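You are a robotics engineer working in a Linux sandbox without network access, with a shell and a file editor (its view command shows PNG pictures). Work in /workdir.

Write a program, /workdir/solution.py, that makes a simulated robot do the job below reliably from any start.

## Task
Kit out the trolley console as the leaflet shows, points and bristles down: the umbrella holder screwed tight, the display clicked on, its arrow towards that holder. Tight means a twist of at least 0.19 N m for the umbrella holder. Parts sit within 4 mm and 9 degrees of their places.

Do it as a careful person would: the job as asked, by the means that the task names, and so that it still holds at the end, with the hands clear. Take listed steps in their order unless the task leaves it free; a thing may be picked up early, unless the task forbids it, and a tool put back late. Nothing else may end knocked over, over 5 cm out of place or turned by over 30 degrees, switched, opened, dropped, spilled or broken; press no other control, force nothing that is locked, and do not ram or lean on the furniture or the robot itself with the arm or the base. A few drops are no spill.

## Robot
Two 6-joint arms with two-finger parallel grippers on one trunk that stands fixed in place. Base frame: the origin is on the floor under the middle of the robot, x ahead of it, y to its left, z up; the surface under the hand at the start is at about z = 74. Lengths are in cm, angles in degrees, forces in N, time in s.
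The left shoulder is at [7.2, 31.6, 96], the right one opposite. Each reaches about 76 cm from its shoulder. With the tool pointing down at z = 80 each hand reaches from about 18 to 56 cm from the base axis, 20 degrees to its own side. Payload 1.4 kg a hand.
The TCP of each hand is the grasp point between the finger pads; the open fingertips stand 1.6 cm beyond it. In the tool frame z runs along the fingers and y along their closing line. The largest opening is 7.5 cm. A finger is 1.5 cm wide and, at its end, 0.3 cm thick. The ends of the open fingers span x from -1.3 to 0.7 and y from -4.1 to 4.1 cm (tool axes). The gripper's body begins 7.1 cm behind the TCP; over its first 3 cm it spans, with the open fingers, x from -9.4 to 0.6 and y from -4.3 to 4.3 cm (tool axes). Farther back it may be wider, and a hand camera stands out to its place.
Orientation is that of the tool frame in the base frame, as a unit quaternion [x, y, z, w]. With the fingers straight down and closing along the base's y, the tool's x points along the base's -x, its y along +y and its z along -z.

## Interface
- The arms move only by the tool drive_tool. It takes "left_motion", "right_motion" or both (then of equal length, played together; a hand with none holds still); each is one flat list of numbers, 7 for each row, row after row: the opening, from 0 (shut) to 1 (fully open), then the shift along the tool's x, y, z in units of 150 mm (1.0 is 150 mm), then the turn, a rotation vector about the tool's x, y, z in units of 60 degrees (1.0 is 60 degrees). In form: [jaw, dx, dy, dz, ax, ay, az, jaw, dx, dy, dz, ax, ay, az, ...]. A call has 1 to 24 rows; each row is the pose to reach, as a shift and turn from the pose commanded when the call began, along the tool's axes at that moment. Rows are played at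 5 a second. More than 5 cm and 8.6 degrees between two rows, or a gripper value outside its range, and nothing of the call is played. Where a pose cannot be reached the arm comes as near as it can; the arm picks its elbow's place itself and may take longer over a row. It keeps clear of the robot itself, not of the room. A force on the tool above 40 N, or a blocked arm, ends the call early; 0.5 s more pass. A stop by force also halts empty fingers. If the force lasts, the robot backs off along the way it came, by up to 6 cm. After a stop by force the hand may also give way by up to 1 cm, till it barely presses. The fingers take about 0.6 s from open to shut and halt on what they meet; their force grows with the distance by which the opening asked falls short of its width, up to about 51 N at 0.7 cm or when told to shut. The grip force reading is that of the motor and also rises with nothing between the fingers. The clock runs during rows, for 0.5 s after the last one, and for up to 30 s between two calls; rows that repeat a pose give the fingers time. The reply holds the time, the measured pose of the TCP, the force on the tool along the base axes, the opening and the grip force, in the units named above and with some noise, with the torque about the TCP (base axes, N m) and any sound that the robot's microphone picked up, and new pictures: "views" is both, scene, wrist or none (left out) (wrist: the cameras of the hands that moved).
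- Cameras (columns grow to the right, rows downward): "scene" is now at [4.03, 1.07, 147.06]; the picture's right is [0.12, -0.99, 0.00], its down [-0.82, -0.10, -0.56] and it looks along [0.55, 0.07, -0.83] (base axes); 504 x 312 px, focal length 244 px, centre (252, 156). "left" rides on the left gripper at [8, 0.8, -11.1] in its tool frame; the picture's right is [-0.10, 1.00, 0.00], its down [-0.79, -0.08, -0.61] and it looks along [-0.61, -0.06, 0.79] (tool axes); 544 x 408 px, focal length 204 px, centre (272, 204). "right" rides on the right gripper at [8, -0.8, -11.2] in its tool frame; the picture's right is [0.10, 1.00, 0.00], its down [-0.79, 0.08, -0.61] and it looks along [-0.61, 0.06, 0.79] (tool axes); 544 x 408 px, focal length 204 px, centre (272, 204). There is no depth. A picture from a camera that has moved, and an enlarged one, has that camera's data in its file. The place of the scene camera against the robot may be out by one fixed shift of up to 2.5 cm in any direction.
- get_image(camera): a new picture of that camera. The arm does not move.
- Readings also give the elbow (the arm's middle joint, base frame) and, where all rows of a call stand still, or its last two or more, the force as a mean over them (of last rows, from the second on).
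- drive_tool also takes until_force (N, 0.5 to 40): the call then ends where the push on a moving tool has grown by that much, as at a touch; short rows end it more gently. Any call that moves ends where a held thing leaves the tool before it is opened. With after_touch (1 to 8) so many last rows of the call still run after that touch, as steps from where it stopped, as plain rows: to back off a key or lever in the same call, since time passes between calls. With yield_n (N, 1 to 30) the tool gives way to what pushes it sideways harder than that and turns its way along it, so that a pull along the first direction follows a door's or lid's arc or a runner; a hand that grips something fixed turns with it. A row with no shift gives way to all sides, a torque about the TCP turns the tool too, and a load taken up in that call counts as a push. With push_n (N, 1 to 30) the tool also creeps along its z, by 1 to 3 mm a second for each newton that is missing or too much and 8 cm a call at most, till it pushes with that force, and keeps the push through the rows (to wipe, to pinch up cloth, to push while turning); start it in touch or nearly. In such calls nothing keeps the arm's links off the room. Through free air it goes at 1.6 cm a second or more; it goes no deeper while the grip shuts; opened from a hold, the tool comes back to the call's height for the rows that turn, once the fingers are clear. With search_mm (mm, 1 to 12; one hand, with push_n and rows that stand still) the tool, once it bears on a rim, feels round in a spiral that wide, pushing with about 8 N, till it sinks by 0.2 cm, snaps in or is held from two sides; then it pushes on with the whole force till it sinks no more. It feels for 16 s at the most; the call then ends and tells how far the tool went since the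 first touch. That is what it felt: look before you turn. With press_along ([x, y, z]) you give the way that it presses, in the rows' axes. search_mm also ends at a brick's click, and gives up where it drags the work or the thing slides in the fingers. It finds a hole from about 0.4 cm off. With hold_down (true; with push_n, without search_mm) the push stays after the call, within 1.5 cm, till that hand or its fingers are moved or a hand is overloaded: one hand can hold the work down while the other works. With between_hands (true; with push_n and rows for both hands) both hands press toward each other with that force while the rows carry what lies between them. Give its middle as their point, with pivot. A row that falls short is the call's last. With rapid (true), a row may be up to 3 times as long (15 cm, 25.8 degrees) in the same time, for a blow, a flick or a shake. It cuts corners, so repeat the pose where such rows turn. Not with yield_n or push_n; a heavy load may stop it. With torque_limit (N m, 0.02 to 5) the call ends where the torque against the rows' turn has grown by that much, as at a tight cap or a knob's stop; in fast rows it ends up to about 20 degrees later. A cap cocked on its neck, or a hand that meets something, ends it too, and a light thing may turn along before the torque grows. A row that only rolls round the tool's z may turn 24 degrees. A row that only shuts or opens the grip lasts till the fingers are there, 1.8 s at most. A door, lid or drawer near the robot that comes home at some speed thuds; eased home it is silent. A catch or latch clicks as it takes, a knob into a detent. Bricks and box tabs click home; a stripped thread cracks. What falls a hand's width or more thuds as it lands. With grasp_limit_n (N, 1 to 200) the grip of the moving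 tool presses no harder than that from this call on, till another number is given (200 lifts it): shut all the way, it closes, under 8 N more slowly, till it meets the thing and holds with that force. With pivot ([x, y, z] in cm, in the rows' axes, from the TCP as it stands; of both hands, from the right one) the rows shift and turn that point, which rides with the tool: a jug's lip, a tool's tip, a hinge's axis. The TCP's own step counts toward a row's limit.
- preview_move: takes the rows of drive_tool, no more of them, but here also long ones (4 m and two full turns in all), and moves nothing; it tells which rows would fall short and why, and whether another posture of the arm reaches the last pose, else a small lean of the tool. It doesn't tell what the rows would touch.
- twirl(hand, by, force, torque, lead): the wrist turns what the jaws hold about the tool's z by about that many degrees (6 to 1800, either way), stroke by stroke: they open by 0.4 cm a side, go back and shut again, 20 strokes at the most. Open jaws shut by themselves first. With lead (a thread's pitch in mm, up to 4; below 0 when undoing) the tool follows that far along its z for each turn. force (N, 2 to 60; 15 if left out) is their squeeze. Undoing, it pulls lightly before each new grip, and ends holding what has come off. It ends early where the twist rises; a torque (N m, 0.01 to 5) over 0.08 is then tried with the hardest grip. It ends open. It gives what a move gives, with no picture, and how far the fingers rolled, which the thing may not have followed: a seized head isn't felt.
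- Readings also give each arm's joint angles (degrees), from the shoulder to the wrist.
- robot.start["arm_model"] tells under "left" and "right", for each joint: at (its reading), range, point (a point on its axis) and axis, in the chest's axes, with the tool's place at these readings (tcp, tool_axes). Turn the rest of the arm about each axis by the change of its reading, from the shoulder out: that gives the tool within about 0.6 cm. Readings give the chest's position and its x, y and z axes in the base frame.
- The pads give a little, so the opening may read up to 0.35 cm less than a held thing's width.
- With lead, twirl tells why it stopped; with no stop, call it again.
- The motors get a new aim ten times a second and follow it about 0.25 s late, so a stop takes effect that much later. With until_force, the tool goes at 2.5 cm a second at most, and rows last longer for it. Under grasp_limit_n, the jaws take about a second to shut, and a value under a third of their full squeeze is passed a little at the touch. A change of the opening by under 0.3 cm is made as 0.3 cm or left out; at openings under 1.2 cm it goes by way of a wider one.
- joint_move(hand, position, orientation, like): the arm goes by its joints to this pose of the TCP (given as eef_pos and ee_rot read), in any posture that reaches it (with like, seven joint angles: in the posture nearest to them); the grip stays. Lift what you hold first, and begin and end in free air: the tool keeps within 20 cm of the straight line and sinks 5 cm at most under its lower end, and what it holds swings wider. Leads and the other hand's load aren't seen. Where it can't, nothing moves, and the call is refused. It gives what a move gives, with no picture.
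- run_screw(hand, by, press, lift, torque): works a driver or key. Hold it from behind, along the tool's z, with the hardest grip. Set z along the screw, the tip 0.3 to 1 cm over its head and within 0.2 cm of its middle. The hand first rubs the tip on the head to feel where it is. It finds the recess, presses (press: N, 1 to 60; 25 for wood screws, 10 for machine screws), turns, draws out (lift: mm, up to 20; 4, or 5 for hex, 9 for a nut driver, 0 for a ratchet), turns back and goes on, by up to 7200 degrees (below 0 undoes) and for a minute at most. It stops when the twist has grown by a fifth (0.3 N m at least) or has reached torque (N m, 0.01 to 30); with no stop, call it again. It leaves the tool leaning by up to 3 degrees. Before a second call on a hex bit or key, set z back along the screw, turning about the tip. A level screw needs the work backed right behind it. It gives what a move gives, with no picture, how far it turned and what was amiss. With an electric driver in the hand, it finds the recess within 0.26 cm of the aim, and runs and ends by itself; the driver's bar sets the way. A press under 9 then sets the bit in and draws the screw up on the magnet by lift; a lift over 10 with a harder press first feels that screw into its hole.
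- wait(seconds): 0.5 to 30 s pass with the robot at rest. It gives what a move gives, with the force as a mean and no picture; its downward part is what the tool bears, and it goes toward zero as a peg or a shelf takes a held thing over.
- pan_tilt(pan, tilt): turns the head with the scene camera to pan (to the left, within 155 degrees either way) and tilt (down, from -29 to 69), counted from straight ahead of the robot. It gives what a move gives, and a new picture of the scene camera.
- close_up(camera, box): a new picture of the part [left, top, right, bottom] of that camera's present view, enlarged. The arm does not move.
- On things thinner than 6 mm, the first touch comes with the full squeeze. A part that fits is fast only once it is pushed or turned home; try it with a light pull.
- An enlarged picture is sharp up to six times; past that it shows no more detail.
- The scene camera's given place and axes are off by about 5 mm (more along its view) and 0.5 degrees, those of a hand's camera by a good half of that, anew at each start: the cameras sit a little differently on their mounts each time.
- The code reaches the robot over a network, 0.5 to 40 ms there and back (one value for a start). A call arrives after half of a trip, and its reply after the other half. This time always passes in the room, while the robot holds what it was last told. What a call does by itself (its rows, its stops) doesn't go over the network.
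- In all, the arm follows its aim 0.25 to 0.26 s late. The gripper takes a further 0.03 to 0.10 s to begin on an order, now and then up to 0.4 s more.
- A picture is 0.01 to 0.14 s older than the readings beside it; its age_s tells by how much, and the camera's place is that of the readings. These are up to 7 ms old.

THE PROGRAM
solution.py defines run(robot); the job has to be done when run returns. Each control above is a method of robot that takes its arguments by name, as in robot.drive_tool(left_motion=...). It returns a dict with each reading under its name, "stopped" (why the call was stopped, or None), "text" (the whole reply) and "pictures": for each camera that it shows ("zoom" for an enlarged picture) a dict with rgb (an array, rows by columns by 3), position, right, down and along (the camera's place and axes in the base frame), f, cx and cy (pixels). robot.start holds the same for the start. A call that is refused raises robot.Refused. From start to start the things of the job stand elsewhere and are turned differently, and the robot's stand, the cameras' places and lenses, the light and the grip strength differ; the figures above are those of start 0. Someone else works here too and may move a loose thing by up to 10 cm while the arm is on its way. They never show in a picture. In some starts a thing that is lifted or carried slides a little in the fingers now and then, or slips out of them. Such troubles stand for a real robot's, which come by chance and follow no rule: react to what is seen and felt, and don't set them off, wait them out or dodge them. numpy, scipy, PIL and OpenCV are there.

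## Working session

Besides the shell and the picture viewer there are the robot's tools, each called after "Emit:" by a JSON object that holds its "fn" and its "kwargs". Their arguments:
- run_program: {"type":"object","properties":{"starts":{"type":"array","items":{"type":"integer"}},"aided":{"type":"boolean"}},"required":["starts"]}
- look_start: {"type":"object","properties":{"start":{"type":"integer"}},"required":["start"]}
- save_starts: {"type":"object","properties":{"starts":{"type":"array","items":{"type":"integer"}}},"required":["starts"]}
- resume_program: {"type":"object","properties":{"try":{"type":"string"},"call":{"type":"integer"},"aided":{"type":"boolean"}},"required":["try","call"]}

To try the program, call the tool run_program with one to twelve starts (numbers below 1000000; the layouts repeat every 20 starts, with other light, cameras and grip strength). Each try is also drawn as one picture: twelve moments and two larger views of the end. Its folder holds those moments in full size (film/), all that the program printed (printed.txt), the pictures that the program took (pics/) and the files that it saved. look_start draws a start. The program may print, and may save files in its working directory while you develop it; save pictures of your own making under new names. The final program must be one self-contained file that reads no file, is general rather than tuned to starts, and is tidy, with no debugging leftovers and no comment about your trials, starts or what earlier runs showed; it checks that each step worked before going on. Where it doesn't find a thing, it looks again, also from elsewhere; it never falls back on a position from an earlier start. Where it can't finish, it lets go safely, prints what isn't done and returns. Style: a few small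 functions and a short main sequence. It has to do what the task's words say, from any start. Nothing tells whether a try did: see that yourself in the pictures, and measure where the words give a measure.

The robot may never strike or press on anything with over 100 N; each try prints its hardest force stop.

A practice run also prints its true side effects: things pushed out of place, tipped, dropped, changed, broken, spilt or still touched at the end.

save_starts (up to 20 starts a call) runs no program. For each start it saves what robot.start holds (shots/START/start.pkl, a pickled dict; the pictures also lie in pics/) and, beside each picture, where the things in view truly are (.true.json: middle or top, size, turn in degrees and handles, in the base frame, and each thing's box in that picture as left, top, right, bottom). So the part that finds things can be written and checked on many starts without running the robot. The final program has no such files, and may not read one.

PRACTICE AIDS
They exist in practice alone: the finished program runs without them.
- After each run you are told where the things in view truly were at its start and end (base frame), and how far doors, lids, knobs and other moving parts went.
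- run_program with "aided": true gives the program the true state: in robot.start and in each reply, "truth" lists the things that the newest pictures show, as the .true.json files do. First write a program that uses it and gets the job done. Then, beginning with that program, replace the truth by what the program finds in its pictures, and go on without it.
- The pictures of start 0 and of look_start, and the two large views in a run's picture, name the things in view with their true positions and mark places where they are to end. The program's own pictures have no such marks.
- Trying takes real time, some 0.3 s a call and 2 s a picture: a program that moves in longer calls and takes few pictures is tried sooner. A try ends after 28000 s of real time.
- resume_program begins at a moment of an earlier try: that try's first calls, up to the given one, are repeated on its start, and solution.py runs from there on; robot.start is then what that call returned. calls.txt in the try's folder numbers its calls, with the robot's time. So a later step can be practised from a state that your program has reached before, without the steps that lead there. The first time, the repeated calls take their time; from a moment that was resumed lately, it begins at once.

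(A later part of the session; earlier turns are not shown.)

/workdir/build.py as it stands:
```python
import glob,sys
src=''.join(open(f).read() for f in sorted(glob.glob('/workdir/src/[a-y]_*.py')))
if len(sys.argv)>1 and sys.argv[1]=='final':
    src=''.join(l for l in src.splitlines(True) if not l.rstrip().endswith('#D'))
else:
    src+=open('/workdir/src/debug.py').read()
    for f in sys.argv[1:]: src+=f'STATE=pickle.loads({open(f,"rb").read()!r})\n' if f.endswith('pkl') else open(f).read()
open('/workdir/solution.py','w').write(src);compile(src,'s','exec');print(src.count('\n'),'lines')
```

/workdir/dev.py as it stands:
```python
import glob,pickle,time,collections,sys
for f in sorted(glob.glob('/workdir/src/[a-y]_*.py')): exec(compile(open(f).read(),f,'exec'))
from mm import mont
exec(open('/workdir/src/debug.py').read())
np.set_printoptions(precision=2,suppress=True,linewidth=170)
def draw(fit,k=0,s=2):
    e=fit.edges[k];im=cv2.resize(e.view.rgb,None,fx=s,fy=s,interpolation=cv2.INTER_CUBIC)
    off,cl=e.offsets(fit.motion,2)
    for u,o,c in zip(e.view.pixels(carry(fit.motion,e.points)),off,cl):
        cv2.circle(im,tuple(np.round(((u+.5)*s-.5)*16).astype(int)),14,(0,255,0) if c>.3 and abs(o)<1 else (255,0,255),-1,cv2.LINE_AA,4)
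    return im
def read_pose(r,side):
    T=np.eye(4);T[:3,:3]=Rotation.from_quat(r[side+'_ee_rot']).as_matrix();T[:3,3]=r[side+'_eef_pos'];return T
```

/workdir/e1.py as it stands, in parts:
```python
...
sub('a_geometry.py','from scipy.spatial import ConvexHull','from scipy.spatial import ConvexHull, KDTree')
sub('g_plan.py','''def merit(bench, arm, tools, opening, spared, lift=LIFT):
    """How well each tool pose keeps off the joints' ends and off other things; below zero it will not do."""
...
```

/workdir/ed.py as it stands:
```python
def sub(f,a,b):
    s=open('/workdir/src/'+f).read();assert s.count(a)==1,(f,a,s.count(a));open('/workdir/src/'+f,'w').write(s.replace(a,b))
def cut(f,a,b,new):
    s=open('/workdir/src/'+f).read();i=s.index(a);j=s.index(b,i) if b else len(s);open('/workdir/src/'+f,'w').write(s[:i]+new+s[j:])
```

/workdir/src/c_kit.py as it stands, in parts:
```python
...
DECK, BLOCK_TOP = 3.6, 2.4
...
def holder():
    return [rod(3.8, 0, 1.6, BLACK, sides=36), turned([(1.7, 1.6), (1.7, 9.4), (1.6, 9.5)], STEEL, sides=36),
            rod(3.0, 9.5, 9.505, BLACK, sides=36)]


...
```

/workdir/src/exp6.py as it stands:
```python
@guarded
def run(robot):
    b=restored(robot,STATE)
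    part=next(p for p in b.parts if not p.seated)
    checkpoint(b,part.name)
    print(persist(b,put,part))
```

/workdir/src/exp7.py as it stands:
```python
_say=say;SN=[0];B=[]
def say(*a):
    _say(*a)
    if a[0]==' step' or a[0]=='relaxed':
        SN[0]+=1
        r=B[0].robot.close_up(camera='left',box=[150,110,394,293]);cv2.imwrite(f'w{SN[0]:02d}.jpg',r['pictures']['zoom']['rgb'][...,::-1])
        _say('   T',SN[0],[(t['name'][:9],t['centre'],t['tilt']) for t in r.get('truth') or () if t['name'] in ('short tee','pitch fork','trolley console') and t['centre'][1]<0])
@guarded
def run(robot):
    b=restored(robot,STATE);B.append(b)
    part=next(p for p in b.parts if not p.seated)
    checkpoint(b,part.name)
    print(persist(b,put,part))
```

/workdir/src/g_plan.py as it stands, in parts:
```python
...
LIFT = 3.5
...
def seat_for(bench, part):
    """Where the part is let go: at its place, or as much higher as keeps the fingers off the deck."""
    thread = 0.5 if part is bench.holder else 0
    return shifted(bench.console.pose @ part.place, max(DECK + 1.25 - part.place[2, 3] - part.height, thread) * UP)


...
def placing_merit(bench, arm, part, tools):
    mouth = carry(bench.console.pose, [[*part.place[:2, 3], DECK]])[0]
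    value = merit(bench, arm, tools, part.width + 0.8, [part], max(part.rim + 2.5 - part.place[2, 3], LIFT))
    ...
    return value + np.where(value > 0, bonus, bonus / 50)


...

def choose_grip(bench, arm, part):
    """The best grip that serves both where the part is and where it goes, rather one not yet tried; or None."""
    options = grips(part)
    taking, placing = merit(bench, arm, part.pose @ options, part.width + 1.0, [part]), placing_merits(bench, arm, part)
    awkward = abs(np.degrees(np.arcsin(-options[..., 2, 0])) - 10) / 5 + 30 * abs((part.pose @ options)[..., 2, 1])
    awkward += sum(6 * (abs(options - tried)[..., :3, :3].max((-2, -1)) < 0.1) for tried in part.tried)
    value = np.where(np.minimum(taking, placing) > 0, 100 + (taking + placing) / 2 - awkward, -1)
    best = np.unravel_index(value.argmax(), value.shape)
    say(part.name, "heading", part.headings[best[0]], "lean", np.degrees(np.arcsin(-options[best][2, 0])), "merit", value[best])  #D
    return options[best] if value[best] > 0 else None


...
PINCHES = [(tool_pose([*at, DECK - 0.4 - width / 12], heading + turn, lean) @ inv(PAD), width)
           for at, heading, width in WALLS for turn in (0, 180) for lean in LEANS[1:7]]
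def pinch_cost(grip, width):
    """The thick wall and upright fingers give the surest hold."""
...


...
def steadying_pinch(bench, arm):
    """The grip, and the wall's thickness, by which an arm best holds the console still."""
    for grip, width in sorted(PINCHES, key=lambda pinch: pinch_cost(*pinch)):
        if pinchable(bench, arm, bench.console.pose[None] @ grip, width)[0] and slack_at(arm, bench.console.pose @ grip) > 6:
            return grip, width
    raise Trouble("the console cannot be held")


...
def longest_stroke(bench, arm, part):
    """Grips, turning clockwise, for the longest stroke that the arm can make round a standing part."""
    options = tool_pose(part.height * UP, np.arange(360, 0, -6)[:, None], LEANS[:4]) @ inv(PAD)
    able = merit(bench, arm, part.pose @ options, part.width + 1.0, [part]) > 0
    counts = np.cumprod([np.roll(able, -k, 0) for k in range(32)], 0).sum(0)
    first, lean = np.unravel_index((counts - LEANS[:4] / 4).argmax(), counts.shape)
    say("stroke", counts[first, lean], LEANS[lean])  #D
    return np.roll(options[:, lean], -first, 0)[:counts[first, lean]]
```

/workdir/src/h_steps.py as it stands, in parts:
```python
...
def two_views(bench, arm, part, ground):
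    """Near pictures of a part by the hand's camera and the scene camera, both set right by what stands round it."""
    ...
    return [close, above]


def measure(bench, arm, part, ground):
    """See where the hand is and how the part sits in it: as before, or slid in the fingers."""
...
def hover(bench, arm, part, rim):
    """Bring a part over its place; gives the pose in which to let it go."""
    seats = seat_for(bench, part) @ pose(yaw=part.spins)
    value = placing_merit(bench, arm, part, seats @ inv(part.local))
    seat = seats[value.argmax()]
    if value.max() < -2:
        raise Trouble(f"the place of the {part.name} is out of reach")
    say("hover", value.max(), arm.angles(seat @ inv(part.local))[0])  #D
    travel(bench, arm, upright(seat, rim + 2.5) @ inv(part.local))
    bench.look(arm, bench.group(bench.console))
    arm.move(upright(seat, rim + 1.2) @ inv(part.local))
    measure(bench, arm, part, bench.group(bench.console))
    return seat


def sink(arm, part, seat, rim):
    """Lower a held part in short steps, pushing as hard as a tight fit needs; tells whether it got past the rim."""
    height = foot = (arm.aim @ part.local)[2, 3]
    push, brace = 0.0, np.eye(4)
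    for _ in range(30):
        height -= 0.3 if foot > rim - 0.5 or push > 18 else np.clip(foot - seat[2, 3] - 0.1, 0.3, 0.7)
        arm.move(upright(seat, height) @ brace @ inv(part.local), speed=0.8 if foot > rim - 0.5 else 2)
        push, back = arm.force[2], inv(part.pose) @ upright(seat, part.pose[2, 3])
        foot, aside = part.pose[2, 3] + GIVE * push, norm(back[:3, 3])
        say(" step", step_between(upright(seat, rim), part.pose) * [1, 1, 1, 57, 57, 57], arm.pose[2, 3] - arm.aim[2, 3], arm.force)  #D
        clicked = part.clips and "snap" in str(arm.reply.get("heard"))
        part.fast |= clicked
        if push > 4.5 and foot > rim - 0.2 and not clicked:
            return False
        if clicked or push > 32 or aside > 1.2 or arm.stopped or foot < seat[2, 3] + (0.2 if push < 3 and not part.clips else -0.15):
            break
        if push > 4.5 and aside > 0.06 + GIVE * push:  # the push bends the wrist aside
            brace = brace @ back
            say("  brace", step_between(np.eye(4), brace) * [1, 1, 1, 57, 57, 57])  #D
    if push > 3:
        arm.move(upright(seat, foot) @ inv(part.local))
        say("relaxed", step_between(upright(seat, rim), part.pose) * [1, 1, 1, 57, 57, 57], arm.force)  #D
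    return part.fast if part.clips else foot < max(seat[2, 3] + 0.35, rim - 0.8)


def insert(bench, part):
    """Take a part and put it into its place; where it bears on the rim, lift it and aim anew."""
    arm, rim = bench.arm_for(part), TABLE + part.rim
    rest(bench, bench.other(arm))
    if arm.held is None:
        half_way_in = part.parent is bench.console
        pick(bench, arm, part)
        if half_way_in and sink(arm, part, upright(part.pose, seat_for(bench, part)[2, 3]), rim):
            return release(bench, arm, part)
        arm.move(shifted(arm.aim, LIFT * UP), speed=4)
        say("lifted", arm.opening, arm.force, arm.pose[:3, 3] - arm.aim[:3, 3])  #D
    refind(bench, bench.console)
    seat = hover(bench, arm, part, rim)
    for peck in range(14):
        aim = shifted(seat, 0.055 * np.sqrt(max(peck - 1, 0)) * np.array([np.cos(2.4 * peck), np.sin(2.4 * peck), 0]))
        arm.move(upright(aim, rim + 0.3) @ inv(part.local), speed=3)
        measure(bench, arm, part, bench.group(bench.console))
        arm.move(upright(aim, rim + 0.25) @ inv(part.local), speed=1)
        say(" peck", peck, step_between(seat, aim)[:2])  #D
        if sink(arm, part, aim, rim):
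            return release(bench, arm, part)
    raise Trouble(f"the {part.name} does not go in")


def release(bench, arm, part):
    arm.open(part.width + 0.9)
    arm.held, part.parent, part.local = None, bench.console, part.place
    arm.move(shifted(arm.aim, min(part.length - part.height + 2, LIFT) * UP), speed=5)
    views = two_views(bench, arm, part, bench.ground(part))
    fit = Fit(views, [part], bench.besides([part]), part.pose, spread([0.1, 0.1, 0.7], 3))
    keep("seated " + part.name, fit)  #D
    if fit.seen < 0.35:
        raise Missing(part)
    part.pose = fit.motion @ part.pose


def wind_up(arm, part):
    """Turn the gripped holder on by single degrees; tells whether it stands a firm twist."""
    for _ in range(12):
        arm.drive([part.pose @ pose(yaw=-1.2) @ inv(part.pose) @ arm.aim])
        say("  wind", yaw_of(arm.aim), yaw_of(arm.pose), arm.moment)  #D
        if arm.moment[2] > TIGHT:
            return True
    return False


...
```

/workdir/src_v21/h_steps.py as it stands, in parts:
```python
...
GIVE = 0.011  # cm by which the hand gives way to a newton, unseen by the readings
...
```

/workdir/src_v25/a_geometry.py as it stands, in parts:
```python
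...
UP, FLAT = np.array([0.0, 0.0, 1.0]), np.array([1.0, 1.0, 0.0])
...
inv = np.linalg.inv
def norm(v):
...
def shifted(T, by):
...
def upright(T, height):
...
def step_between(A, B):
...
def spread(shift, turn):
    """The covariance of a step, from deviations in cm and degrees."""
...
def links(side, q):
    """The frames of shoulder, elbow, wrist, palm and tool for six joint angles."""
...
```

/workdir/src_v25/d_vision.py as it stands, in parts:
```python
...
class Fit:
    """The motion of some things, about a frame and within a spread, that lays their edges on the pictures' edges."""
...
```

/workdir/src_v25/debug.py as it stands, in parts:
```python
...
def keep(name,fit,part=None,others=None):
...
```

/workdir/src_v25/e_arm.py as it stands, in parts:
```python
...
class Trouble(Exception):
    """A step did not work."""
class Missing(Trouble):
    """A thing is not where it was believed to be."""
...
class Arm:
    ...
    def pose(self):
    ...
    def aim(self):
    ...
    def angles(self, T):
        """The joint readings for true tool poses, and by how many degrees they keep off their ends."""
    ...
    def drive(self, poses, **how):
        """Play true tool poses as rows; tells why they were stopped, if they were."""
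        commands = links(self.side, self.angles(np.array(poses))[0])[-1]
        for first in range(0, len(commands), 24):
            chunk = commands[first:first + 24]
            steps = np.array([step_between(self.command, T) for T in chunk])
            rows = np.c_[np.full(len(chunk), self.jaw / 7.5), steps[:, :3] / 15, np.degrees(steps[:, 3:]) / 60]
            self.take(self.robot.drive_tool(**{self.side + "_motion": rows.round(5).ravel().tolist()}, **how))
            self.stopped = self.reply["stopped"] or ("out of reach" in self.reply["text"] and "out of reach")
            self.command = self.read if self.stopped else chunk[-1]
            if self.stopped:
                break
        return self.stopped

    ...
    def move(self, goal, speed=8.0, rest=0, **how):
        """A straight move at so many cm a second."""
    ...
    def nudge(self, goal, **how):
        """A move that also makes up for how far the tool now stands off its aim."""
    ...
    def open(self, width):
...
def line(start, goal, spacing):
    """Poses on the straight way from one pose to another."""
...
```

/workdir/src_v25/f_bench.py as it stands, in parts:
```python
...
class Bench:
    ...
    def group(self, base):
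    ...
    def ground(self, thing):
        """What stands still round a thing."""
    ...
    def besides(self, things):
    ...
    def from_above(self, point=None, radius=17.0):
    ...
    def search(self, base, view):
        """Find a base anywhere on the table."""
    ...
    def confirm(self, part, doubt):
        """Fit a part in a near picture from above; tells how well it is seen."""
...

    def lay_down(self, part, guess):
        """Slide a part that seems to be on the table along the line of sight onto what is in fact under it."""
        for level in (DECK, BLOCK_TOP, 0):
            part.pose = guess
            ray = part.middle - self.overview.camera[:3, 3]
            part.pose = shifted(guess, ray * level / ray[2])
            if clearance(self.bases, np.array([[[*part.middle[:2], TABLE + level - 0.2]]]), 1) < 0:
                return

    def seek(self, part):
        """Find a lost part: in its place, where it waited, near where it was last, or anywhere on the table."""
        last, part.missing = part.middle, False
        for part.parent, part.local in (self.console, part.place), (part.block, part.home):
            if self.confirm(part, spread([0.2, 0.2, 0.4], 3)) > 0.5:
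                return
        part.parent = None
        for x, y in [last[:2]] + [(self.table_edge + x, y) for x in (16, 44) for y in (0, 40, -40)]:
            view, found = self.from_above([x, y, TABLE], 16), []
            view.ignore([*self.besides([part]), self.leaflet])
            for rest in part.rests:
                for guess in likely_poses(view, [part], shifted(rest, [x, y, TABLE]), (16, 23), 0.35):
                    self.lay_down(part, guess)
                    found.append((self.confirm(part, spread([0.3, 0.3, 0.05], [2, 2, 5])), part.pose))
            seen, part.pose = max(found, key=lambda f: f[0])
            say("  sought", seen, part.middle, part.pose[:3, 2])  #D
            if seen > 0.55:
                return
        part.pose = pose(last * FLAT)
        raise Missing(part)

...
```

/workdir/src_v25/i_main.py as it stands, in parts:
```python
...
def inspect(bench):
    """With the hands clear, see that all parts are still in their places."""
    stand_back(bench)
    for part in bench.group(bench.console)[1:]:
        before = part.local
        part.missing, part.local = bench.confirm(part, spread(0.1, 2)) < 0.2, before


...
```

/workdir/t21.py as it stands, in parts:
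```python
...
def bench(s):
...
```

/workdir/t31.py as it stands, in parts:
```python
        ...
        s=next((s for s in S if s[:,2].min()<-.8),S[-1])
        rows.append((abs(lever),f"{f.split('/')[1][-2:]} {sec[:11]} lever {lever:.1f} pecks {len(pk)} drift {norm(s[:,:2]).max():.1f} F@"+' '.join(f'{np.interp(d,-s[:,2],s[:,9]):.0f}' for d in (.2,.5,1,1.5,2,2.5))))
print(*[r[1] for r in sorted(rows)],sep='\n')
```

```bash
cd /workdir && python3 - <<'EOF'
from ed import *
sub('g_plan.py','''    """The grip, and the wall's thickness, by which an arm best holds the console still."""
    for grip, width in sorted(PINCHES, key=lambda pinch: pinch_cost(*pinch)):''','''    """The grip, and the wall's thickness, by which an arm holds the console still, well away from the holder."""
    for grip, width in sorted(PINCHES, key=lambda pinch: pinch_cost(*pinch) + pinch[0][0, 3]):''')
sub('g_plan.py','''    return np.roll(options[:, lean]''','''    if counts[first, lean] < 3:
        raise Trouble(f"there is no room to turn the {part.name}")
    return np.roll(options[:, lean]''')
sub('e_arm.py','''        commands = links(self.side, self.angles(np.array(poses))[0])[-1]
''','''        poses = np.array([*line(self.aim, poses[0], 4), *poses[1:]])
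        commands = links(self.side, self.angles(poses)[0])[-1]
''')
sub('f_bench.py','''    def lay_down(''','''    def gauge(self, part, views):
        """Fit a part in its place, all or only some of the way down; tells how well it is seen."""
        found, part.parent = [], self.console
        for high in (0, 0.7, 1.4, 2.1):
            part.local = shifted(part.place, high * UP)
            mouth = self.console.pose @ pose([*part.place[:2, 3], DECK])
            fit = Fit(views, [part], self.besides([part]), mouth, spread([0.1, 0.1, 0.4], 3 + high))
            keep(("seated " if not high else "raised ") + part.name, fit, part, self.besides([part]))  #D
            found.append((fit.seen - 0.05 * (high > 0), fit.motion @ part.pose))
        seen, part.pose = max(found, key=lambda f: f[0])
        return seen

    def lay_down(''')
cut('f_bench.py','''        for part.parent, part.local in (self.console''','''        part.parent = None
''','''        if self.gauge(part, [self.from_above((self.console.pose @ part.place)[:3, 3] + 4 * UP, 8)]) > 0.5:
            return
        part.parent, part.local = part.block, part.home
        if self.confirm(part, spread([0.2, 0.2, 0.4], 3)) > 0.5:
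            return
''')
cut('h_steps.py','def release(','def wind_up','''def release(bench, arm, part):
    """Let a part go and see how it stands; till then it counts as missing."""
    arm.open(part.width + 0.9)
    arm.held, part.parent, part.local, part.missing = None, bench.console, part.place, True
    arm.move(shifted(arm.aim, min(part.length - part.height + 2, LIFT) * UP), speed=5)
    if bench.gauge(part, two_views(bench, arm, part, bench.ground(part))) < 0.35:
        raise Missing(part)
    part.missing = False


''')
sub('i_main.py','bench.confirm(part, spread(0.1, 2)) < 0.2','bench.confirm(part, spread(0.2, 4)) < 0.3')
s=open('src/exp7.py').read()
s=s.replace("B.append(b)","B.append(b)\n    global straight_push;sp=straight_push;straight_push=lambda a,t:sp(a,t)*(part.parent is b.console)").replace("a[0]==' step' or ","")
open('src/exp7.py','w').write(s)
EOF
python3 build.py runs/025_start43/cp610.pkl src/exp7.py
```

```text
1636 lines
```

Emit:
{"fn": "resume_program", "kwargs": {"try": "025_start43", "call": 610, "aided": true}}

```text
start 43: the program ran to its end; ended at 966 s after 157 calls; force stops 0; side effects: none; picture: runs/028_start43/film.png
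truly, at the start (base frame, cm): trolley console middle [64.1, -7.3, 76.4], turned -162.0 degrees; match ball middle [61.0, 12.2, 78.0], turned 172.0 degrees; match ball middle [62.7, 24.5, 78.0], turned -138.0 degrees; match ball middle [61.9, 18.3, 78.0], turned -88.0 degrees; long tee middle [46.1, 27.1, 77.9], turned -98.0 degrees; long tee middle [44.9, 18.4, 77.9], turned -98.0 degrees; long tee middle [44.3, 14.0, 77.9], turned -98.0 degrees; long tee middle [49.9, 22.1, 77.9], turned -98.0 degrees; short tee middle [45.5, 22.7, 77.1], turned -98.0 degrees; short tee middle [50.5, 26.5, 77.1], turned -98.0 degrees; score pencil middle [49.3, 17.9, 78.9], turned -98.0 degrees; marker pen middle [48.8, 13.4, 79.2], turned -98.0 degrees; marker chip middle [54.5, 14.8, 76.4], turned -98.0 degrees; marker chip middle [55.7, 23.7, 76.4], turned -98.0 degrees; pitch fork middle [47.4, -31.9, 78.2], turned -81.0 degrees; groove cleaner middle [48.1, -36.9, 78.9], turned -81.0 degrees
truly, at the end (base frame, cm): trolley console middle [48.6, -4.7, 76.4], turned -94.0 degrees; match ball middle [43.9, 5.9, 78.1], turned -140.0 degrees; match ball middle [49.3, 5.4, 78.1], turned -89.0 degrees; short tee middle [41.5, -12.8, 78.6], turned 176.0 degrees; marker chip middle [46.0, -0.5, 78.0], turned -95.0 degrees; marker chip middle [45.5, -6.5, 78.0], turned -94.0 degrees; pitch fork middle [41.9, -15.4, 78.6], turned 85.0 degrees; groove cleaner middle [45.2, -11.6, 79.4], turned -22.0 degrees; laser finder middle [50.7, -5.8, 79.9], turned -94.0 degrees; score card middle [55.5, -6.5, 80.3], turned -94.0 degrees; distance display middle [48.2, -15.1, 78.5], turned -94.0 degrees; umbrella holder middle [53.6, -15.7, 82.4], turned -19.0 degrees; gear block middle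 [57.2, -36.4, 75.2], turned -88.0 degrees; tee block middle [54.1, 19.3, 75.2], turned -98.0 degrees
```

```bash
cd /workdir && W=170 X='route|look|brace' N=90 ./pt 43 "short tee 1" 028 | tail -n +12
```

```text
 [208] short tee 1 .76 97 [-.01 -.01 .02 -.09 .14 .05]
 peck 0 [-. .]
 step [.05 -.15 -.01 -.35 -.17 .02] .04 [1.2 -1.9 .8]
 step [.07 -.19 -.22 -.35 -.16 .02] .13 [-.2 .2 1.9]
 step [-. -.12 -.32 -.35 -.16 .02] .33 [-.2 .1 6.2]
 step [-.02 . -.4 -.1 -.11 .04] .55 [-.3 .2 7.1]
 step [-.12 .5 -.51 .99 .08 -.15] .73 [-5.9 5.6 7.2]
 step [-.18 .59 -.52 1.49 .21 -.19] .99 [1. -1.6 9.1]
 step [-.09 .66 -.58 1.36 .37 -.15] 1.20 [2.4 -3.1 9.7]
 step [-.2 .51 -.6 1.01 .24 -.11] 1.43 [1.5 -3.3 9.6]
 step [-.2 .48 -.65 .72 .42 -.05] 1.64 [1.4 -3.7 9.9]
 step [-.19 .34 -.93 .64 .5 -.02] 2.01 [-.3 .8 12.8]
 step [-.2 .23 -1.5 .52 .26 -.02] 2.10 [1.5 -3.4 14.2]
 step [-.09 .16 -1.94 .26 .23 -.11] 2.33 [-2.1 2.4 16.7]
 step [-.01 .1 -2.22 . .15 -.06] 2.76 [-1.9 2.9 24.1]
 step [-.07 .17 -2.4 .18 .16 -.13] 2.87 [-2. 4.5 25.8]
 step [-.14 .15 -2.68 .17 .16 -.13] 2.89 [-1.8 4.8 25.9]
 step [-.15 .12 -2.95 .02 .13 .03] 2.93 [-2.5 5.5 25.5]
 step [-.15 .15 -3. .02 .13 .03] 3.18 [-1.4 3.7 30.1]
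 step [-.18 .17 -3.08 .28 .34 .08] 3.39 [-1.5 4.6 33.6]
relaxed [-.41 .8 -1.74 1.83 .27 .07] [3. -3. 9.1]
 T 1 [('trolley c', [48.6, -4.6, 76.4], 0), ('short tee', [41.6, -12.8, 78.7], 12), ('pitch for', [41.8, -15.4, 78.6], 2)]
 [210] seated short tee 1 .36 60 [.01 .05 .03 -.93 .18 -.02]
 [211] raised short tee 1 .45 69 [.01 .07 . -2.71 -.13 .03]
 [212] raised short tee 1 .44 75 [-.01 .05 -.16 -3.01 -1.31 .01]
 [213] raised short tee 1 .43 91 [-. .06 .01 -4.36 .09 .08]
Trouble: the short tee 1 does not sit right
 refind console .74 [48.52 -5.6] -94.14
 refind gear block .83 [57.4 -37.32] -87.96
 refind tee block .77 [53.89 18.41] -97.35
short tee 1 heading 15 lean 30.00 merit 119.71
 [215] waiting short tee 1 .64 31 [. . . -.78 .09 -.]
 reach 2.00 [-.06 -.03 -.14 .12 .22 .12] [2.3 -3.2 .2]
 reach 0 [.02 -.21 -.06 -.03 .18 .24] [-4.7 3.9 .2]
 reach 0 [-.07 -.1 .01 -.14 . .38] [-7.7 6.6 .]
gripped .97 54.10
 [219] short tee 1 .72 60 [-.02 -.03 .01 .09 -.1 -.08]
 step [.24 -.13 -2.19 -.65 -.96 -.23] .50 [2.7 -.8 6.2]
 step [.19 -.01 -2.34 .08 -.52 -.08] .93 [-2.8 4.2 10.3]
 step [.23 .09 -2.45 .32 -.56 -.02] 1.28 [-.9 2.4 14.7]
 step [.21 .15 -2.57 .05 -.27 .18] 1.56 [-4.1 8.7 18.4]
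 step [.19 .22 -2.63 .2 -.24 .22] 1.80 [-2.6 6.1 20.5]
 step [.26 .3 -2.73 .67 -.58 .25] 1.99 [-.9 4. 20.7]
 step [.23 .29 -2.82 .52 -.52 -.13] 2.18 [-1.6 5.2 23.4]
 step [.23 .25 -2.88 .47 -.35 -.05] 2.40 [-3.9 7.3 25.3]
 step [.14 .17 -3.08 .38 -.29 -.07] 2.50 [-3.1 6.6 27.3]
 step [.05 .09 -3.33 .24 -.06 -.01] 2.55 [-3.3 7.5 27.3]
relaxed [.41 .33 -2.44 .52 -1.09 -.09] [-2.7 4.5 4.6]
 T 2 [('trolley c', [48.6, -4.6, 76.4], 0), ('short tee', [41.5, -12.8, 78.6], 11), ('pitch for', [41.8, -15.4, 78.6], 2)]
 [221] seated short tee 1 .47 58 [.01 .05 .08 -1.02 .07 .01]
 [222] raised short tee 1 .57 66 [-. .04 -.07 -2.94 -.44 .05]
 [223] raised short tee 1 .69 74 [.01 .03 -.01 -4.72 -.02 .06]
 [224] raised short tee 1 .40 87 [.01 .04 -.03 -2.46 .07 .07]
Trouble: the short tee 1 does not sit right
 refind console .73 [48.53 -5.6] -94.12
 refind gear block .83 [57.4 -37.32] -87.96
 refind tee block .77 [53.89 18.41] -97.35
short tee 1 heading 30 lean 30.00 merit 118.05
 [226] waiting short tee 1 .85 34 [. -. -. .16 .43 -.02]
 reach 2.00 [-.02 -.05 -.08 .31 -.12 .17] [1.4 -.2 1.7]
 reach 0 [-.08 -.05 -.16 .03 -.06 .01] [-.3 1.1 2.]
gripped .97 53.70
 [229] short tee 1 .83 71 [.02 -.03 .02 -.27 .01 .17]
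 step [.16 .08 -1.57 -.25 -.53 .17] .61 [1.6 -.4 10.4]
 step [.16 .14 -1.73 .47 -.48 .03] 1.14 [.8 2.2 16.8]
 step [.13 .22 -1.91 .65 -.61 .16] 1.66 [-3.5 6.5 21.]
 step [.14 .26 -2. .75 -.66 .18] 1.87 [-4.4 7.8 26.3]
 step [.09 .24 -2.23 .65 -.6 .16] 1.94 [-9. 12.4 27.1]
 step [.05 .15 -2.5 .47 -.47 .03] 1.97 [-4.7 9.2 29.5]
 step [.03 .13 -2.65 .39 -.34 .2] 2.12 [-6.7 12.4 31.5]
 step [.02 .07 -2.74 .3 -.26 .09] 2.33 [-8. 12.3 35.3]
relaxed [.17 .26 -1.72 .17 -.22 .22] [-6.6 9.5 7.5]
 T 3 [('trolley c', [48.6, -4.6, 76.4], 0), ('short tee', [41.5, -12.8, 78.6], 10), ('pitch for', [41.9, -15.4, 78.6], 2)]
 [231] seated short tee 1 .53 48 [-.02 .04 .05 -1.25 -.58 -.]
 [232] raised short tee 1 .59 60 [-.02 .03 .05 -2.05 -1.06 -.02]
 [233] raised short tee 1 .89 67 [-.02 .03 -.01 -2.28 -.41 .02]
 [234] raised short tee 1 .61 78 [-.02 .02 -.11 -1.63 -1.78 -.01]
Trouble: the short tee 1 does not sit right
 refind console .73 [48.53 -5.6] -94.09
```

```bash
cd /workdir && python3 - <<'EOF'
from ed import *
sub('h_steps.py','''        if half_way_in and sink(arm, part, upright(part.pose, seat_for(bench, part)[2, 3]), rim):
''','''        if half_way_in and sink(arm, part, straighten(bench, arm, part), rim):
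''')
sub('h_steps.py','''def sink(''','''def straighten(bench, arm, part):
    """Stand a part upright that sticks aslant in its place; gives the pose in which to let it go."""
    seat, height = seat_for(bench, part), part.pose[2, 3] + 0.1
    for _ in range(3):
        arm.nudge(upright(seat, height) @ inv(part.local), speed=2)
        measure(bench, arm, part, bench.group(bench.console))
        say("straight", step_between(upright(seat, height), part.pose) * [1, 1, 1, 57, 57, 57], arm.force)  #D
    return seat


def sink(''')
s=open('src/exp7.py').read()
s=s.replace("a[0]=='relaxed'","a[0] in ('relaxed','straight','gripped')")
open('src/exp7.py','w').write(s)
EOF
python3 build.py runs/025_start43/cp610.pkl src/exp7.py
```

```text
1646 lines
```

Emit:
{"fn": "resume_program", "kwargs": {"try": "025_start43", "call": 610, "aided": true}}

```text
start 43: the program ran to its end; ended at 972 s after 189 calls; force stops 0; side effects: none; picture: runs/029_start43/film.png
truly, at the start (base frame, cm): trolley console middle [64.1, -7.3, 76.4], turned -162.0 degrees; match ball middle [61.0, 12.2, 78.0], turned 172.0 degrees; match ball middle [62.7, 24.5, 78.0], turned -138.0 degrees; match ball middle [61.9, 18.3, 78.0], turned -88.0 degrees; long tee middle [46.1, 27.1, 77.9], turned -98.0 degrees; long tee middle [44.9, 18.4, 77.9], turned -98.0 degrees; long tee middle [44.3, 14.0, 77.9], turned -98.0 degrees; long tee middle [49.9, 22.1, 77.9], turned -98.0 degrees; short tee middle [45.5, 22.7, 77.1], turned -98.0 degrees; short tee middle [50.5, 26.5, 77.1], turned -98.0 degrees; score pencil middle [49.3, 17.9, 78.9], turned -98.0 degrees; marker pen middle [48.8, 13.4, 79.2], turned -98.0 degrees; marker chip middle [54.5, 14.8, 76.4], turned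 -98.0 degrees; marker chip middle [55.7, 23.7, 76.4], turned -98.0 degrees; pitch fork middle [47.4, -31.9, 78.2], turned -81.0 degrees; groove cleaner middle [48.1, -36.9, 78.9], turned -81.0 degrees
truly, at the end (base frame, cm): trolley console middle [48.3, -4.4, 76.4], turned -96.0 degrees; match ball middle [43.9, 6.1, 78.1], turned -141.0 degrees; short tee middle [40.9, -12.3, 78.9], turned -177.0 degrees; marker chip middle [45.8, -0.3, 78.0], turned -96.0 degrees; marker chip middle [45.2, -6.2, 78.0], turned -95.0 degrees; pitch fork middle [41.3, -15.0, 78.6], turned 84.0 degrees; groove cleaner middle [44.8, -11.3, 79.4], turned -23.0 degrees; laser finder middle [50.4, -5.6, 79.9], turned -96.0 degrees; score card middle [55.3, -6.5, 80.3], turned -96.0 degrees; distance display middle [47.7, -14.8, 78.5], turned -96.0 degrees; umbrella holder middle [53.0, -15.6, 82.4], turned -20.0 degrees; gear block middle [57.2, -36.4, 75.2], turned -88.0 degrees; tee block middle [54.1, 19.3, 75.2], turned -98.0 degrees
```

```bash
cd /workdir && W=120 X='route|look|brace|refind|reach' N=90 ./pt 43 "short tee 1" 029 | tail -n +28
```

```text
 step [-.08 .14 -2.84 .13 .15 .17] 3.37 [1.2 -.1 26.1]
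 step [-.06 .15 -2.97 .13 .15 .17] 3.54 [-3.5 4.1 29.9]
 step [-.07 .13 -3.05 .13 .15 .17] 3.76 [-1.7 2.2 33.2]
relaxed [-.38 1.1 -1.59 2.32 .58 -.36] [4.8 -1.9 9.]
 T 2 [('trolley c', [48.6, -4.6, 76.4], 0), ('short tee', [41.6, -12.9, 78.9], 14), ('pitch for', [41.9, -15.4, 78.6], 3
 [210] seated short tee 1 .60 57 [.01 -.03 .07 .4 .31 .02]
 [211] raised short tee 1 .56 67 [.01 -.03 .04 .61 .45 .04]
 [212] raised short tee 1 .68 77 [.02 -.02 . .46 .6 .08]
 [213] raised short tee 1 .72 88 [. -.02 -.16 .83 -.33 .05]
Trouble: the short tee 1 does not sit right
short tee 1 heading 15 lean 30.00 merit 122.22
 [215] waiting short tee 1 .78 39 [-. . -. -.42 -.1 -.]
gripped .99 53.70
 T 3 [('trolley c', [48.6, -4.6, 76.4], 0), ('short tee', [41.4, -12.9, 78.9], 10), ('pitch for', [41.9, -15.4, 78.6], 3
 [218] short tee 1 .73 81 [. -.02 .01 -.25 -.12 .14]
 SLID .71 .79 [-.15 -.01 .51 -.02 4.17 .]
 [220] short tee 1 .79 83 [-.15 -.01 .51 -.02 4.17 .]
straight [-.01 -.02 -.45 -.81 4.04 .03] [-6.8 8.5 -.9]
 T 4 [('trolley c', [48.6, -4.6, 76.4], 0), ('short tee', [41.4, -12.9, 78.9], 10), ('pitch for', [41.9, -15.4, 78.6], 3
 [222] short tee 1 .84 79 [-. .01 .02 .05 -.03 -.04]
straight [.05 -.02 -.44 -.16 .28 -.11] [4.2 -5.2 -4.1]
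 T 5 [('trolley c', [48.6, -4.6, 76.4], 0), ('short tee', [41.4, -12.8, 78.9], 6), ('pitch for', [41.9, -15.4, 78.6], 3)
 SLID .71 .81 [-.12 -.01 .15 -.14 -.82 .05]
 [224] short tee 1 .81 82 [-.12 -.01 .15 -.14 -.82 .05]
straight [.01 -.06 -.43 -.06 -.08 .56] [8.4 -7.8 -3.9]
 T 6 [('trolley c', [48.5, -4.5, 76.4], 0), ('short tee', [41.1, -12.5, 78.9], 4), ('pitch for', [41.6, -15.2, 78.6], 3)
 step [-.08 -.22 -1.35 -.58 .15 -.01] .09 [-1.8 1.1 -.5]
 step [.11 -.27 -1.49 -.78 -.37 -.2] .64 [-2.2 3. 6.7]
 step [.63 -.02 -1.7 .04 -1.51 -.36] 1.09 [-1.6 3.3 9.3]
 step [.52 .01 -1.85 -.14 -1.28 -.15] 1.60 [-6.6 7.9 16.3]
 step [.63 -.04 -1.95 .03 -1.28 -.17] 2.16 [-2.7 4.9 20.3]
 step [.45 .16 -1.99 .11 -1.11 .04] 2.36 [-2.8 4. 20.]
 step [.51 .13 -2.04 .3 -.9 -.14] 2.56 [-2.8 4.7 21.6]
 step [.33 .29 -2.11 .41 -.88 .06] 2.73 [-5.4 5.9 23.4]
 step [.34 .25 -2.15 .45 -.69 -.17] 2.94 [-3.1 4.1 25.5]
 step [.26 .07 -2.32 -.01 -.1 -.1] 3.03 [-3.3 4.4 24.9]
 step [.17 -.03 -2.63 -.12 -.02 -.05] 3.03 [-3.4 4.2 26.8]
 step [.07 -.09 -2.94 -.28 .19 .09] 3.01 [-3.4 4.4 27.3]
 step [. .24 -3.06 .18 .27 .23] 3.20 [-7. 7.8 28.7]
 step [.06 .18 -3.14 .17 .26 .23] 3.42 [-7.4 7.6 31.6]
 step [.04 .19 -3.24 .26 .2 .25] 3.61 [-9.7 10. 34.3]
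relaxed [.79 .45 -1.83 .9 -1.85 -.71] [-5.4 4.8 2.]
 T 7 [('trolley c', [48.4, -4.5, 76.4], 0), ('short tee', [41.3, -12.7, 78.8], 15), ('pitch for', [41.5, -15.1, 78.6], 3
 [226] seated short tee 1 .37 65 [.01 .06 .01 -1.35 .02 -.02]
 [227] raised short tee 1 .34 75 [-. .06 .1 -1.84 -.01 .01]
 [228] raised short tee 1 .45 83 [-.01 .05 .01 -3.85 -.78 .05]
 [229] raised short tee 1 .29 96 [-. .04 -.02 -2.12 -.25 -.03]
Trouble: the short tee 1 does not sit right
short tee 1 heading 30 lean 30.00 merit 118.48
 [231] waiting short tee 1 .68 35 [. -. -. .14 .24 -.01]
gripped .94 53.80
 T 8 [('trolley c', [48.4, -4.5, 76.4], 0), ('short tee', [41.3, -12.7, 78.8], 14), ('pitch for', [41.5, -15.1, 78.6], 3
 SLID .73 .79 [-.06 -.09 -.15 -.75 -.78 .25]
 [235] short tee 1 .79 68 [-.06 -.09 -.15 -.75 -.78 .25]
 [237] short tee 1 .83 66 [-.01 -.03 -.01 -.3 . .19]
straight [.05 .03 -.1 -.35 -.41 .18] [2.8 -1.9 3.4]
 T 9 [('trolley c', [48.4, -4.5, 76.4], 0), ('short tee', [41.2, -12.7, 78.8], 13), ('pitch for', [41.5, -15.1, 78.6], 3
 [239] short tee 1 .84 66 [-.01 -.01 -.01 -.09 .02 .07]
straight [-.01 .02 -.08 .15 .3 -.] [-2.1 3.3 -1.2]
 T 10 [('trolley c', [48.4, -4.5, 76.4], 0), ('short tee', [41.2, -12.7, 78.8], 12), ('pitch for', [41.5, -15.1, 78.6], 
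 [241] short tee 1 .84 66 [. -. -. -.07 .05 .06]
straight [-.02 .02 -.08 .22 .38 -.05] [-1.8 2.4 -1.4]
 T 11 [('trolley c', [48.4, -4.5, 76.4], 0), ('short tee', [41.2, -12.7, 78.8], 12), ('pitch for', [41.5, -15.1, 78.6], 
```

```bash
cd /workdir && python3 - <<'EOF'
from ed import *
cut('h_steps.py','def straighten(','def sink(','')
sub('h_steps.py','straighten(bench, arm, part)','seat_for(bench, part)')
s=open('t31.py').read()
s=s.replace("drift {norm(s[:,:2]).max():.1f}","lean {re.search(r'lean (\\S+)',sec)[1][:2]} q6 {q[5]:.0f} drift {s[s[:,2]>-.25][-1,:2]} {s[s[:,2]>-.7][-1,:2]} {s[s[:,2]>-1.5][-1,:2]}")
open('t31.py','w').write(s)
EOF
python3 t31.py 'short tee 1' 021,025
```

```text
54 short tee 1 lever 0.0 pecks 1 lean 15 q6 23 drift [-0.07 -0.03] [ 0.09 -0.02] [ 0.07 -0.03] F@1 7 12 13 13 12
40 short tee 1 lever -0.0 pecks 1 lean 8. q6 24 drift [-0.04 -0.01] [-0.04 -0.06] [-0.05 -0.13] F@3 8 14 15 15 15
44 short tee 1 lever 0.1 pecks 1 lean 15 q6 27 drift [0.   0.03] [-0.11 -0.05] [-0.11 -0.09] F@0 7 10 12 11 11
29 short tee 1 lever -0.1 pecks 1 lean 15 q6 25 drift [-0.04 -0.04] [ 0.03 -0.06] [0.03 0.02] F@2 7 11 11 11 12
45 short tee 1 lever 0.2 pecks 1 lean 15 q6 30 drift [ 0.04 -0.11] [-0.   -0.12] [-0.05 -0.09] F@1 7 12 12 12 12
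22 short tee 1 lever 0.2 pecks 1 lean 8 q6 23 drift [ 0.03 -0.01] [0.08 0.02] [0.04 0.02] F@3 8 8 9 9 9
33 short tee 1 lever 0.2 pecks 1 lean 8 q6 21 drift [ 0.02 -0.03] [-0.09 -0.07] [-0.09 -0.03] F@3 8 11 11 12 12
47 short tee 1 lever -0.5 pecks 1 lean 15 q6 26 drift [0.08 0.03] [-0.05  0.01] [-0.04 -0.02] F@2 8 12 14 14 14
50 short tee 1 lever 0.7 pecks 1 lean 15 q6 31 drift [-0.05 -0.01] [-0.04 -0.05] [-0.06 -0.04] F@1 4 8 8 8 9
41 short tee 1 lever 0.9 pecks 1 lean 8. q6 26 drift [ 0.01 -0.12] [-0.01 -0.06] [ 0.04 -0.1 ] F@-0 7 13 12 13 14
51 short tee 1 lever 0.9 pecks 1 lean 8. q6 27 drift [-0.03 -0.04] [-0.01  0.02] [-0.04 -0.01] F@-0 3 10 11 11 11
28 short tee 1 lever 1.0 pecks 1 lean 8 q6 25 drift [ 0.08 -0.01] [ 0.07 -0.01] [0.05 0.09] F@1 6 8 10 9 9
36 short tee 1 lever 1.1 pecks 1 lean 8 q6 42 drift [ 0.09 -0.11] [ 0.08 -0.07] [ 0.03 -0.11] F@0 6 8 11 18 19
59 short tee 1 lever 1.2 pecks 1 lean 8. q6 24 drift [ 0.01 -0.05] [-0.   -0.04] [-0.04 -0.09] F@2 6 12 13 13 13
23 short tee 1 lever -1.4 pecks 1 lean 22 q6 31 drift [ 0.04 -0.06] [-0.06 -0.11] [-0.08 -0.07] F@0 5 8 8 9 8
46 short tee 1 lever 1.5 pecks 15 lean 15 q6 115 drift [0.07 0.03] [0.06 0.01] [ 0.1  -0.03] F@0 5 8 8 9 13
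27 short tee 1 lever 1.7 pecks 1 lean 8 q6 112 drift [ 0.07 -0.01] [-0.02  0.03] [-0.1   0.04] F@1 6 9 10 11 11
52 short tee 1 lever -1.8 pecks 2 lean 30 q6 24 drift [0.05 0.03] [-0.05  0.04] [-0.2  1.8] F@1 5 9 17 21 21
35 short tee 1 lever -1.9 pecks 1 lean 22 q6 30 drift [0.04 0.05] [ 0.06 -0.05] [ 0.08 -0.07] F@0 5 8 10 9 9
43 short tee 1 lever -2.6 pecks 3 lean 30 q6 30 drift [-0.02 -0.01] [-0.08  0.95] [-0.2   1.83] F@1 7 13 22 22 22
```

```bash
cd /workdir && python3 - <<'EOF'
from ed import *
cut('h_steps.py','def sink(','def insert(','''def sink(arm, part, seat, rim):
    """Lower a held part in short steps, pushing as hard as a tight fit needs; tells whether it got past the rim."""
    height = foot = (arm.aim @ part.local)[2, 3]
    push = 0.0
    for _ in range(30):
        height -= 0.3 if foot > rim - 0.5 or push > 18 else np.clip(foot - seat[2, 3] - 0.1, 0.3, 0.7)
        arm.move(upright(seat, height) @ inv(part.local), speed=0.8 if foot > rim - 0.5 else 2)
        push = arm.force[2]
        foot, aside = part.pose[2, 3] + GIVE * push, norm((part.pose - seat)[:2, 3]) - GIVE * push
        say(" step", step_between(upright(seat, rim), part.pose) * [1, 1, 1, 57, 57, 57], arm.pose[2, 3] - arm.aim[2, 3], arm.force)  #D
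        clicked = part.clips and "snap" in str(arm.reply.get("heard"))
        part.fast |= clicked
        blocked = push > 4.5 and (foot > rim - 0.2 or aside > (0.25 if foot > rim - 0.8 else 0.8))
        if clicked or blocked or push > 32 or arm.stopped or foot < seat[2, 3] + (0.2 if push < 3 and not part.clips else -0.15):
            break
    if push > 3:
        arm.move(upright(seat, foot) @ inv(part.local))
    return part.fast if part.clips else foot < max(seat[2, 3] + 0.35, rim - 0.8)


''')
sub('g_plan.py','''def choose_grip(''','''def times_tried(part, tools):
    return sum(abs(tools - tried)[..., :3, :3].max((-2, -1)) < 0.1 for tried in part.tried)


def choose_grip(''')
sub('g_plan.py','''    awkward += sum(6 * (abs(options - tried)[..., :3, :3].max((-2, -1)) < 0.1) for tried in part.tried)
''','''    awkward += 6 * times_tried(part, options)
''')
cut('h_steps.py','''    value = placing_merit(bench, arm, part, seats''','''    say("hover"''','''    tools = seats @ inv(part.local)
    value = placing_merit(bench, arm, part, tools)
    if value.max() < -2:
        raise Trouble(f"the place of the {part.name} is out of reach")
    seat = seats[(value - 0.1 * abs(value) * times_tried(part, tools)).argmax()]
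    part.tried.append(seat @ inv(part.local))
''')
EOF
python3 build.py runs/025_start43/cp610.pkl src/exp6.py
```

```text
1629 lines
```

Emit:
{"fn": "resume_program", "kwargs": {"try": "025_start43", "call": 610}}

```text
start 43: the program ran to its end; ended at 905 s after 134 calls; force stops 0; side effects: tc tee4 is still touched; picture: runs/030_start43/film.png
truly, at the start (base frame, cm): trolley console middle [64.1, -7.3, 76.4], turned -162.0 degrees; match ball middle [61.0, 12.2, 78.0], turned 172.0 degrees; match ball middle [62.7, 24.5, 78.0], turned -138.0 degrees; match ball middle [61.9, 18.3, 78.0], turned -88.0 degrees; long tee middle [46.1, 27.1, 77.9], turned -98.0 degrees; long tee middle [44.9, 18.4, 77.9], turned -98.0 degrees; long tee middle [44.3, 14.0, 77.9], turned -98.0 degrees; long tee middle [49.9, 22.1, 77.9], turned -98.0 degrees; short tee middle [45.5, 22.7, 77.1], turned -98.0 degrees; short tee middle [50.5, 26.5, 77.1], turned -98.0 degrees; score pencil middle [49.3, 17.9, 78.9], turned -98.0 degrees; marker pen middle [48.8, 13.4, 79.2], turned -98.0 degrees; marker chip middle [54.5, 14.8, 76.4], turned -98.0 degrees; marker chip middle [55.7, 23.7, 76.4], turned -98.0 degrees; pitch fork middle [47.4, -31.9, 78.2], turned -81.0 degrees; groove cleaner middle [48.1, -36.9, 78.9], turned -81.0 degrees
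truly, at the end (base frame, cm): trolley console middle [48.0, -2.6, 77.7], turned -115.0 degrees; match ball middle [47.2, 8.6, 80.3], turned -143.0 degrees; match ball middle [52.1, 6.3, 80.2], turned -105.0 degrees; match ball middle [57.1, 4.1, 80.1], turned 175.0 degrees; long tee middle [44.9, 18.8, 77.9], turned -98.0 degrees; long tee middle [44.2, 14.4, 77.9], turned -98.0 degrees; short tee middle [45.0, 21.5, 80.7], turned -81.0 degrees; score pencil middle [51.1, 1.6, 80.9], turned -55.0 degrees; marker pen middle [54.7, -0.1, 81.1], turned -69.0 degrees; marker chip middle [46.8, 1.8, 79.6], turned -115.0 degrees; marker chip middle [44.3, -3.6, 79.1], turned -115.0 degrees; pitch fork middle [37.9, -10.5, 79.0], turned 65.0 degrees; groove cleaner middle [42.4, -8.2, 80.0], turned -43.0 degrees; laser finder middle [49.5, -4.8, 80.9], turned -115.0 degrees; score card middle [53.9, -7.3, 81.2], turned -115.0 degrees; distance display middle [44.0, -12.3, 78.8], turned -115.0 degrees
```

```bash
cd /workdir && W=120 X='route|look|brace|refind|reach' N=90 ./pt 43 "short tee 1" 030; python3 t31.py 'short tee 1' 030;  python3 build.py runs/025_start52/cp649.pkl src/exp6.py
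```

```text
===== short tee 1 call 611 clock 783.30
short tee 1 heading 90 lean 30.00 merit 123.28
 [200] waiting short tee 1 .92 31 [-. . . -.02 -.15 .02]
gripped .97 53.70
 [203] short tee 1 .80 59 [. -.04 .01 -.44 -.1 .25]
lifted .97 [-3. .3 -1.2] [-.01 .01 -.08]
hover 28.53 [-46.55 59.31 58.36 39.67 16.09 30.07]
 [206] short tee 1 .72 94 [-.02 -.02 .03 -.35 -.07 .22]
 [208] short tee 1 .75 95 [-.01 -.02 . -.27 .17 .16]
 peck 0 [-. .]
 step [.05 -.08 -.03 -.24 -.09 -.04] .02 [-.1 -.8 1.4]
 step [.06 -.12 -.26 -.24 -.09 -.04] .09 [-.4 -.1 1.2]
 step [.03 -.04 -.37 -.06 -.13 .03] .28 [1.3 -2. 6.2]
 step [.06 .06 -.45 .18 -.21 -.07] .50 [-2.3 2. 5.6]
 step [.01 .31 -.54 .75 -.17 -.13] .70 [-.7 1.6 8.]
 step [-.03 .72 -.61 1.77 -.04 -.33] .92 [-.7 .3 9.4]
 SLID .64 .76 [.1 -.02 -.17 .01 3.89 .]
 [210] short tee 1 .76 100 [.1 -.02 -.17 .01 3.89 .]
 peck 1 [-. .]
 step [.23 -.37 -.31 -.84 -.34 -.18] -.25 [3.7 -4. 2.4]
 step [.2 -.22 -.37 -.34 -.39 -.18] -.01 [2. -3.2 3.7]
 step [.2 -.09 -.42 -.18 -.4 -.19] .23 [.7 -.4 5.]
 step [.24 .1 -.47 .15 -.46 -.11] .48 [-.4 1.8 5.4]
 step [.14 .52 -.59 1.26 -.29 -.2] .65 [-.4 1.1 7.7]
 SLID .61 .70 [.13 -.02 -.13 .64 3.82 -.24]
 [212] short tee 1 .70 102 [.13 -.02 -.13 .64 3.82 -.24]
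 peck 2 [.01 .05]
 step [.09 -.44 -.31 -1.04 -.35 .24] -.26 [-.8 .4 .9]
 step [.09 -.43 -.35 -.97 -.43 .21] .00 [-2.6 3.3 4.]
 step [.13 -.21 -.41 -.5 -.38 .17] .24 [-2.2 1.9 4.9]
 step [.06 .06 -.49 .24 -.32 .03] .46 [-1.8 1.9 4.9]
 step [.06 .34 -.54 .73 -.34 -.06] .71 [-1.3 1.1 6.3]
 SLID .61 .72 [.09 . -.06 .76 3.98 -.32]
 [214] short tee 1 .72 95 [.09 . -.06 .76 3.98 -.32]
 peck 3 [-.06 -.05]
 step [.14 -.44 -.36 -1.31 -.02 .14] -.31 [-.9 -.3 -.4]
 step [.17 -.41 -.41 -1.21 -.14 .18] -.06 [.9 -.5 2.2]
 step [.15 -.24 -.46 -.64 -.21 -.01] .19 [-2. 2.1 4.5]
 step [.13 .09 -.53 .18 -.35 -.32] .42 [-.7 .6 4.7]
 step [.06 .46 -.61 1.06 -.23 -.43] .63 [-1.1 .1 4.7]
 SLID .56 .64 [.02 -.01 .01 .66 3.22 -.33]
 [216] short tee 1 .64 95 [.02 -.01 .01 .66 3.22 -.33]
 peck 4 [.1 -.]
 step [.13 -.51 -.38 -1.33 -.18 .17] -.33 [4.7 -3.7 .8]
 step [.15 -.35 -.47 -.79 -.21 .09] -.12 [1.5 -2.2 2.5]
 step [.11 -.27 -.52 -.6 -.11 .22] .13 [1.3 -.4 3.8]
 step [.1 .05 -.61 -.09 -.1 .05] .34 [-1.3 1.4 4.6]
 step [-.05 .7 -.76 1.5 .26 -.38] .88 [-.3 1.9 5.6]
 SLID .55 .62 [.07 -.02 -.03 1.02 3.11 -.6]
 [218] short tee 1 .62 93 [.07 -.02 -.03 1.02 3.11 -.6]
 peck 5 [-.08 .08]
 step [.27 -.69 -.47 -1.76 -.5 .46] -.42 [-2.1 1.9 1.2]
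 step [.28 -.55 -.51 -1.37 -.58 .33] -.15 [-.9 1. 2.2]
 step [.25 -.29 -.59 -.77 -.68 .2] .06 [-3.3 3.4 3.]
 step [.19 .32 -.74 .64 -.32 -.17] .61 [-2.3 2.6 6.7]
 [220] short tee 1 .62 93 [.02 -. .02 .4 .06 -.46]
 peck 6 [.01 -.12]
 step [.19 -.38 -.46 -.95 -.65 -.08] -.41 [2.9 -3.6 -1.5]
 step [.23 -.3 -.54 -.75 -.49 -.09] -.18 [-1.3 .7 .7]
 step [.17 .12 -.69 .33 -.21 -.22] .36 [-1.3 1.6 5.1]
 step [-.01 .65 -.84 1.53 .06 -.72] .90 [-3.7 3.3 6.6]
 [222] short tee 1 .66 95 [-.02 . -.01 .45 .06 -.5]
 peck 7 [.08 .11]
 step [.15 -.49 -.36 -1.05 -.79 .14] -.31 [3.7 -1.6 -.3]
 step [.19 -.42 -.5 -1.02 -.83 .22] -.15 [-.8 2.7 3.2]
 step [.13 -.17 -.56 -.43 -.75 .07] .09 [-3.1 5. 4.]
 step [.06 .38 -.68 .84 -.3 -.09] .66 [.2 .7 6.3]
Trouble: things are not where they were
console [.6 .37 .3 .29 .32 .32] [.41 .25]
console [.6 .37 .3 .29 .32 .32] [.2 .4]
console [.6 .37 .3 .29 .32 .32] [.15 .19]
console [.6 .37 .3 .29 .32 .32] [.2 .33]
Trouble: the console is not to be seen
console [.6 .37 .3 .29 .32 .31] [.41 .25]
console [.6 .37 .3 .29 .32 .31] [.2 .4]
console [.6 .37 .3 .29 .32 .31] [.19 .32]
console [.6 .37 .3 .29 .32 .31] [.15 .2]
Trouble: the console is not to be seen
console [.61 .37 .3 .29 .32 .32] [.4 .25]
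console [.61 .37 .3 .29 .32 .32] [.2 .4]
console [.61 .37 .3 .29 .32 .32] [.15 .19]
console [.61 .37 .3 .29 .32 .32] [.19 .32]
Trouble: the console is not to be seen
False
real 217.26 cpu 19.82 pics 47
 
1629 linesTraceback (most recent call last):
  File "/workdir/t31.py", line 15, in <module>
    rows.append((abs(lever),f"{f.split('/')[1][-2:]} {sec[:11]} lever {lever:.1f} pecks {len(pk)} lean {re.search(r'lean (\S+)',sec)[1][:2]} q6 {q[5]:.0f} drift {s[s[:,2]>-.25][-1,:2]} {s[s[:,2]>-.7][-1,:2]} {s[s[:,2]>-1.5][-1,:2]} F@"+' '.join(f'{np.interp(d,-s[:,2],s[:,9]):.0f}' for d in (.2,.5,1,1.5,2,2.5))))
                                                                                                                                                                  ~~~~~~~~~~~~~~^^^^^^^
IndexError: index -1 is out of bounds for axis 0 with size 0
```

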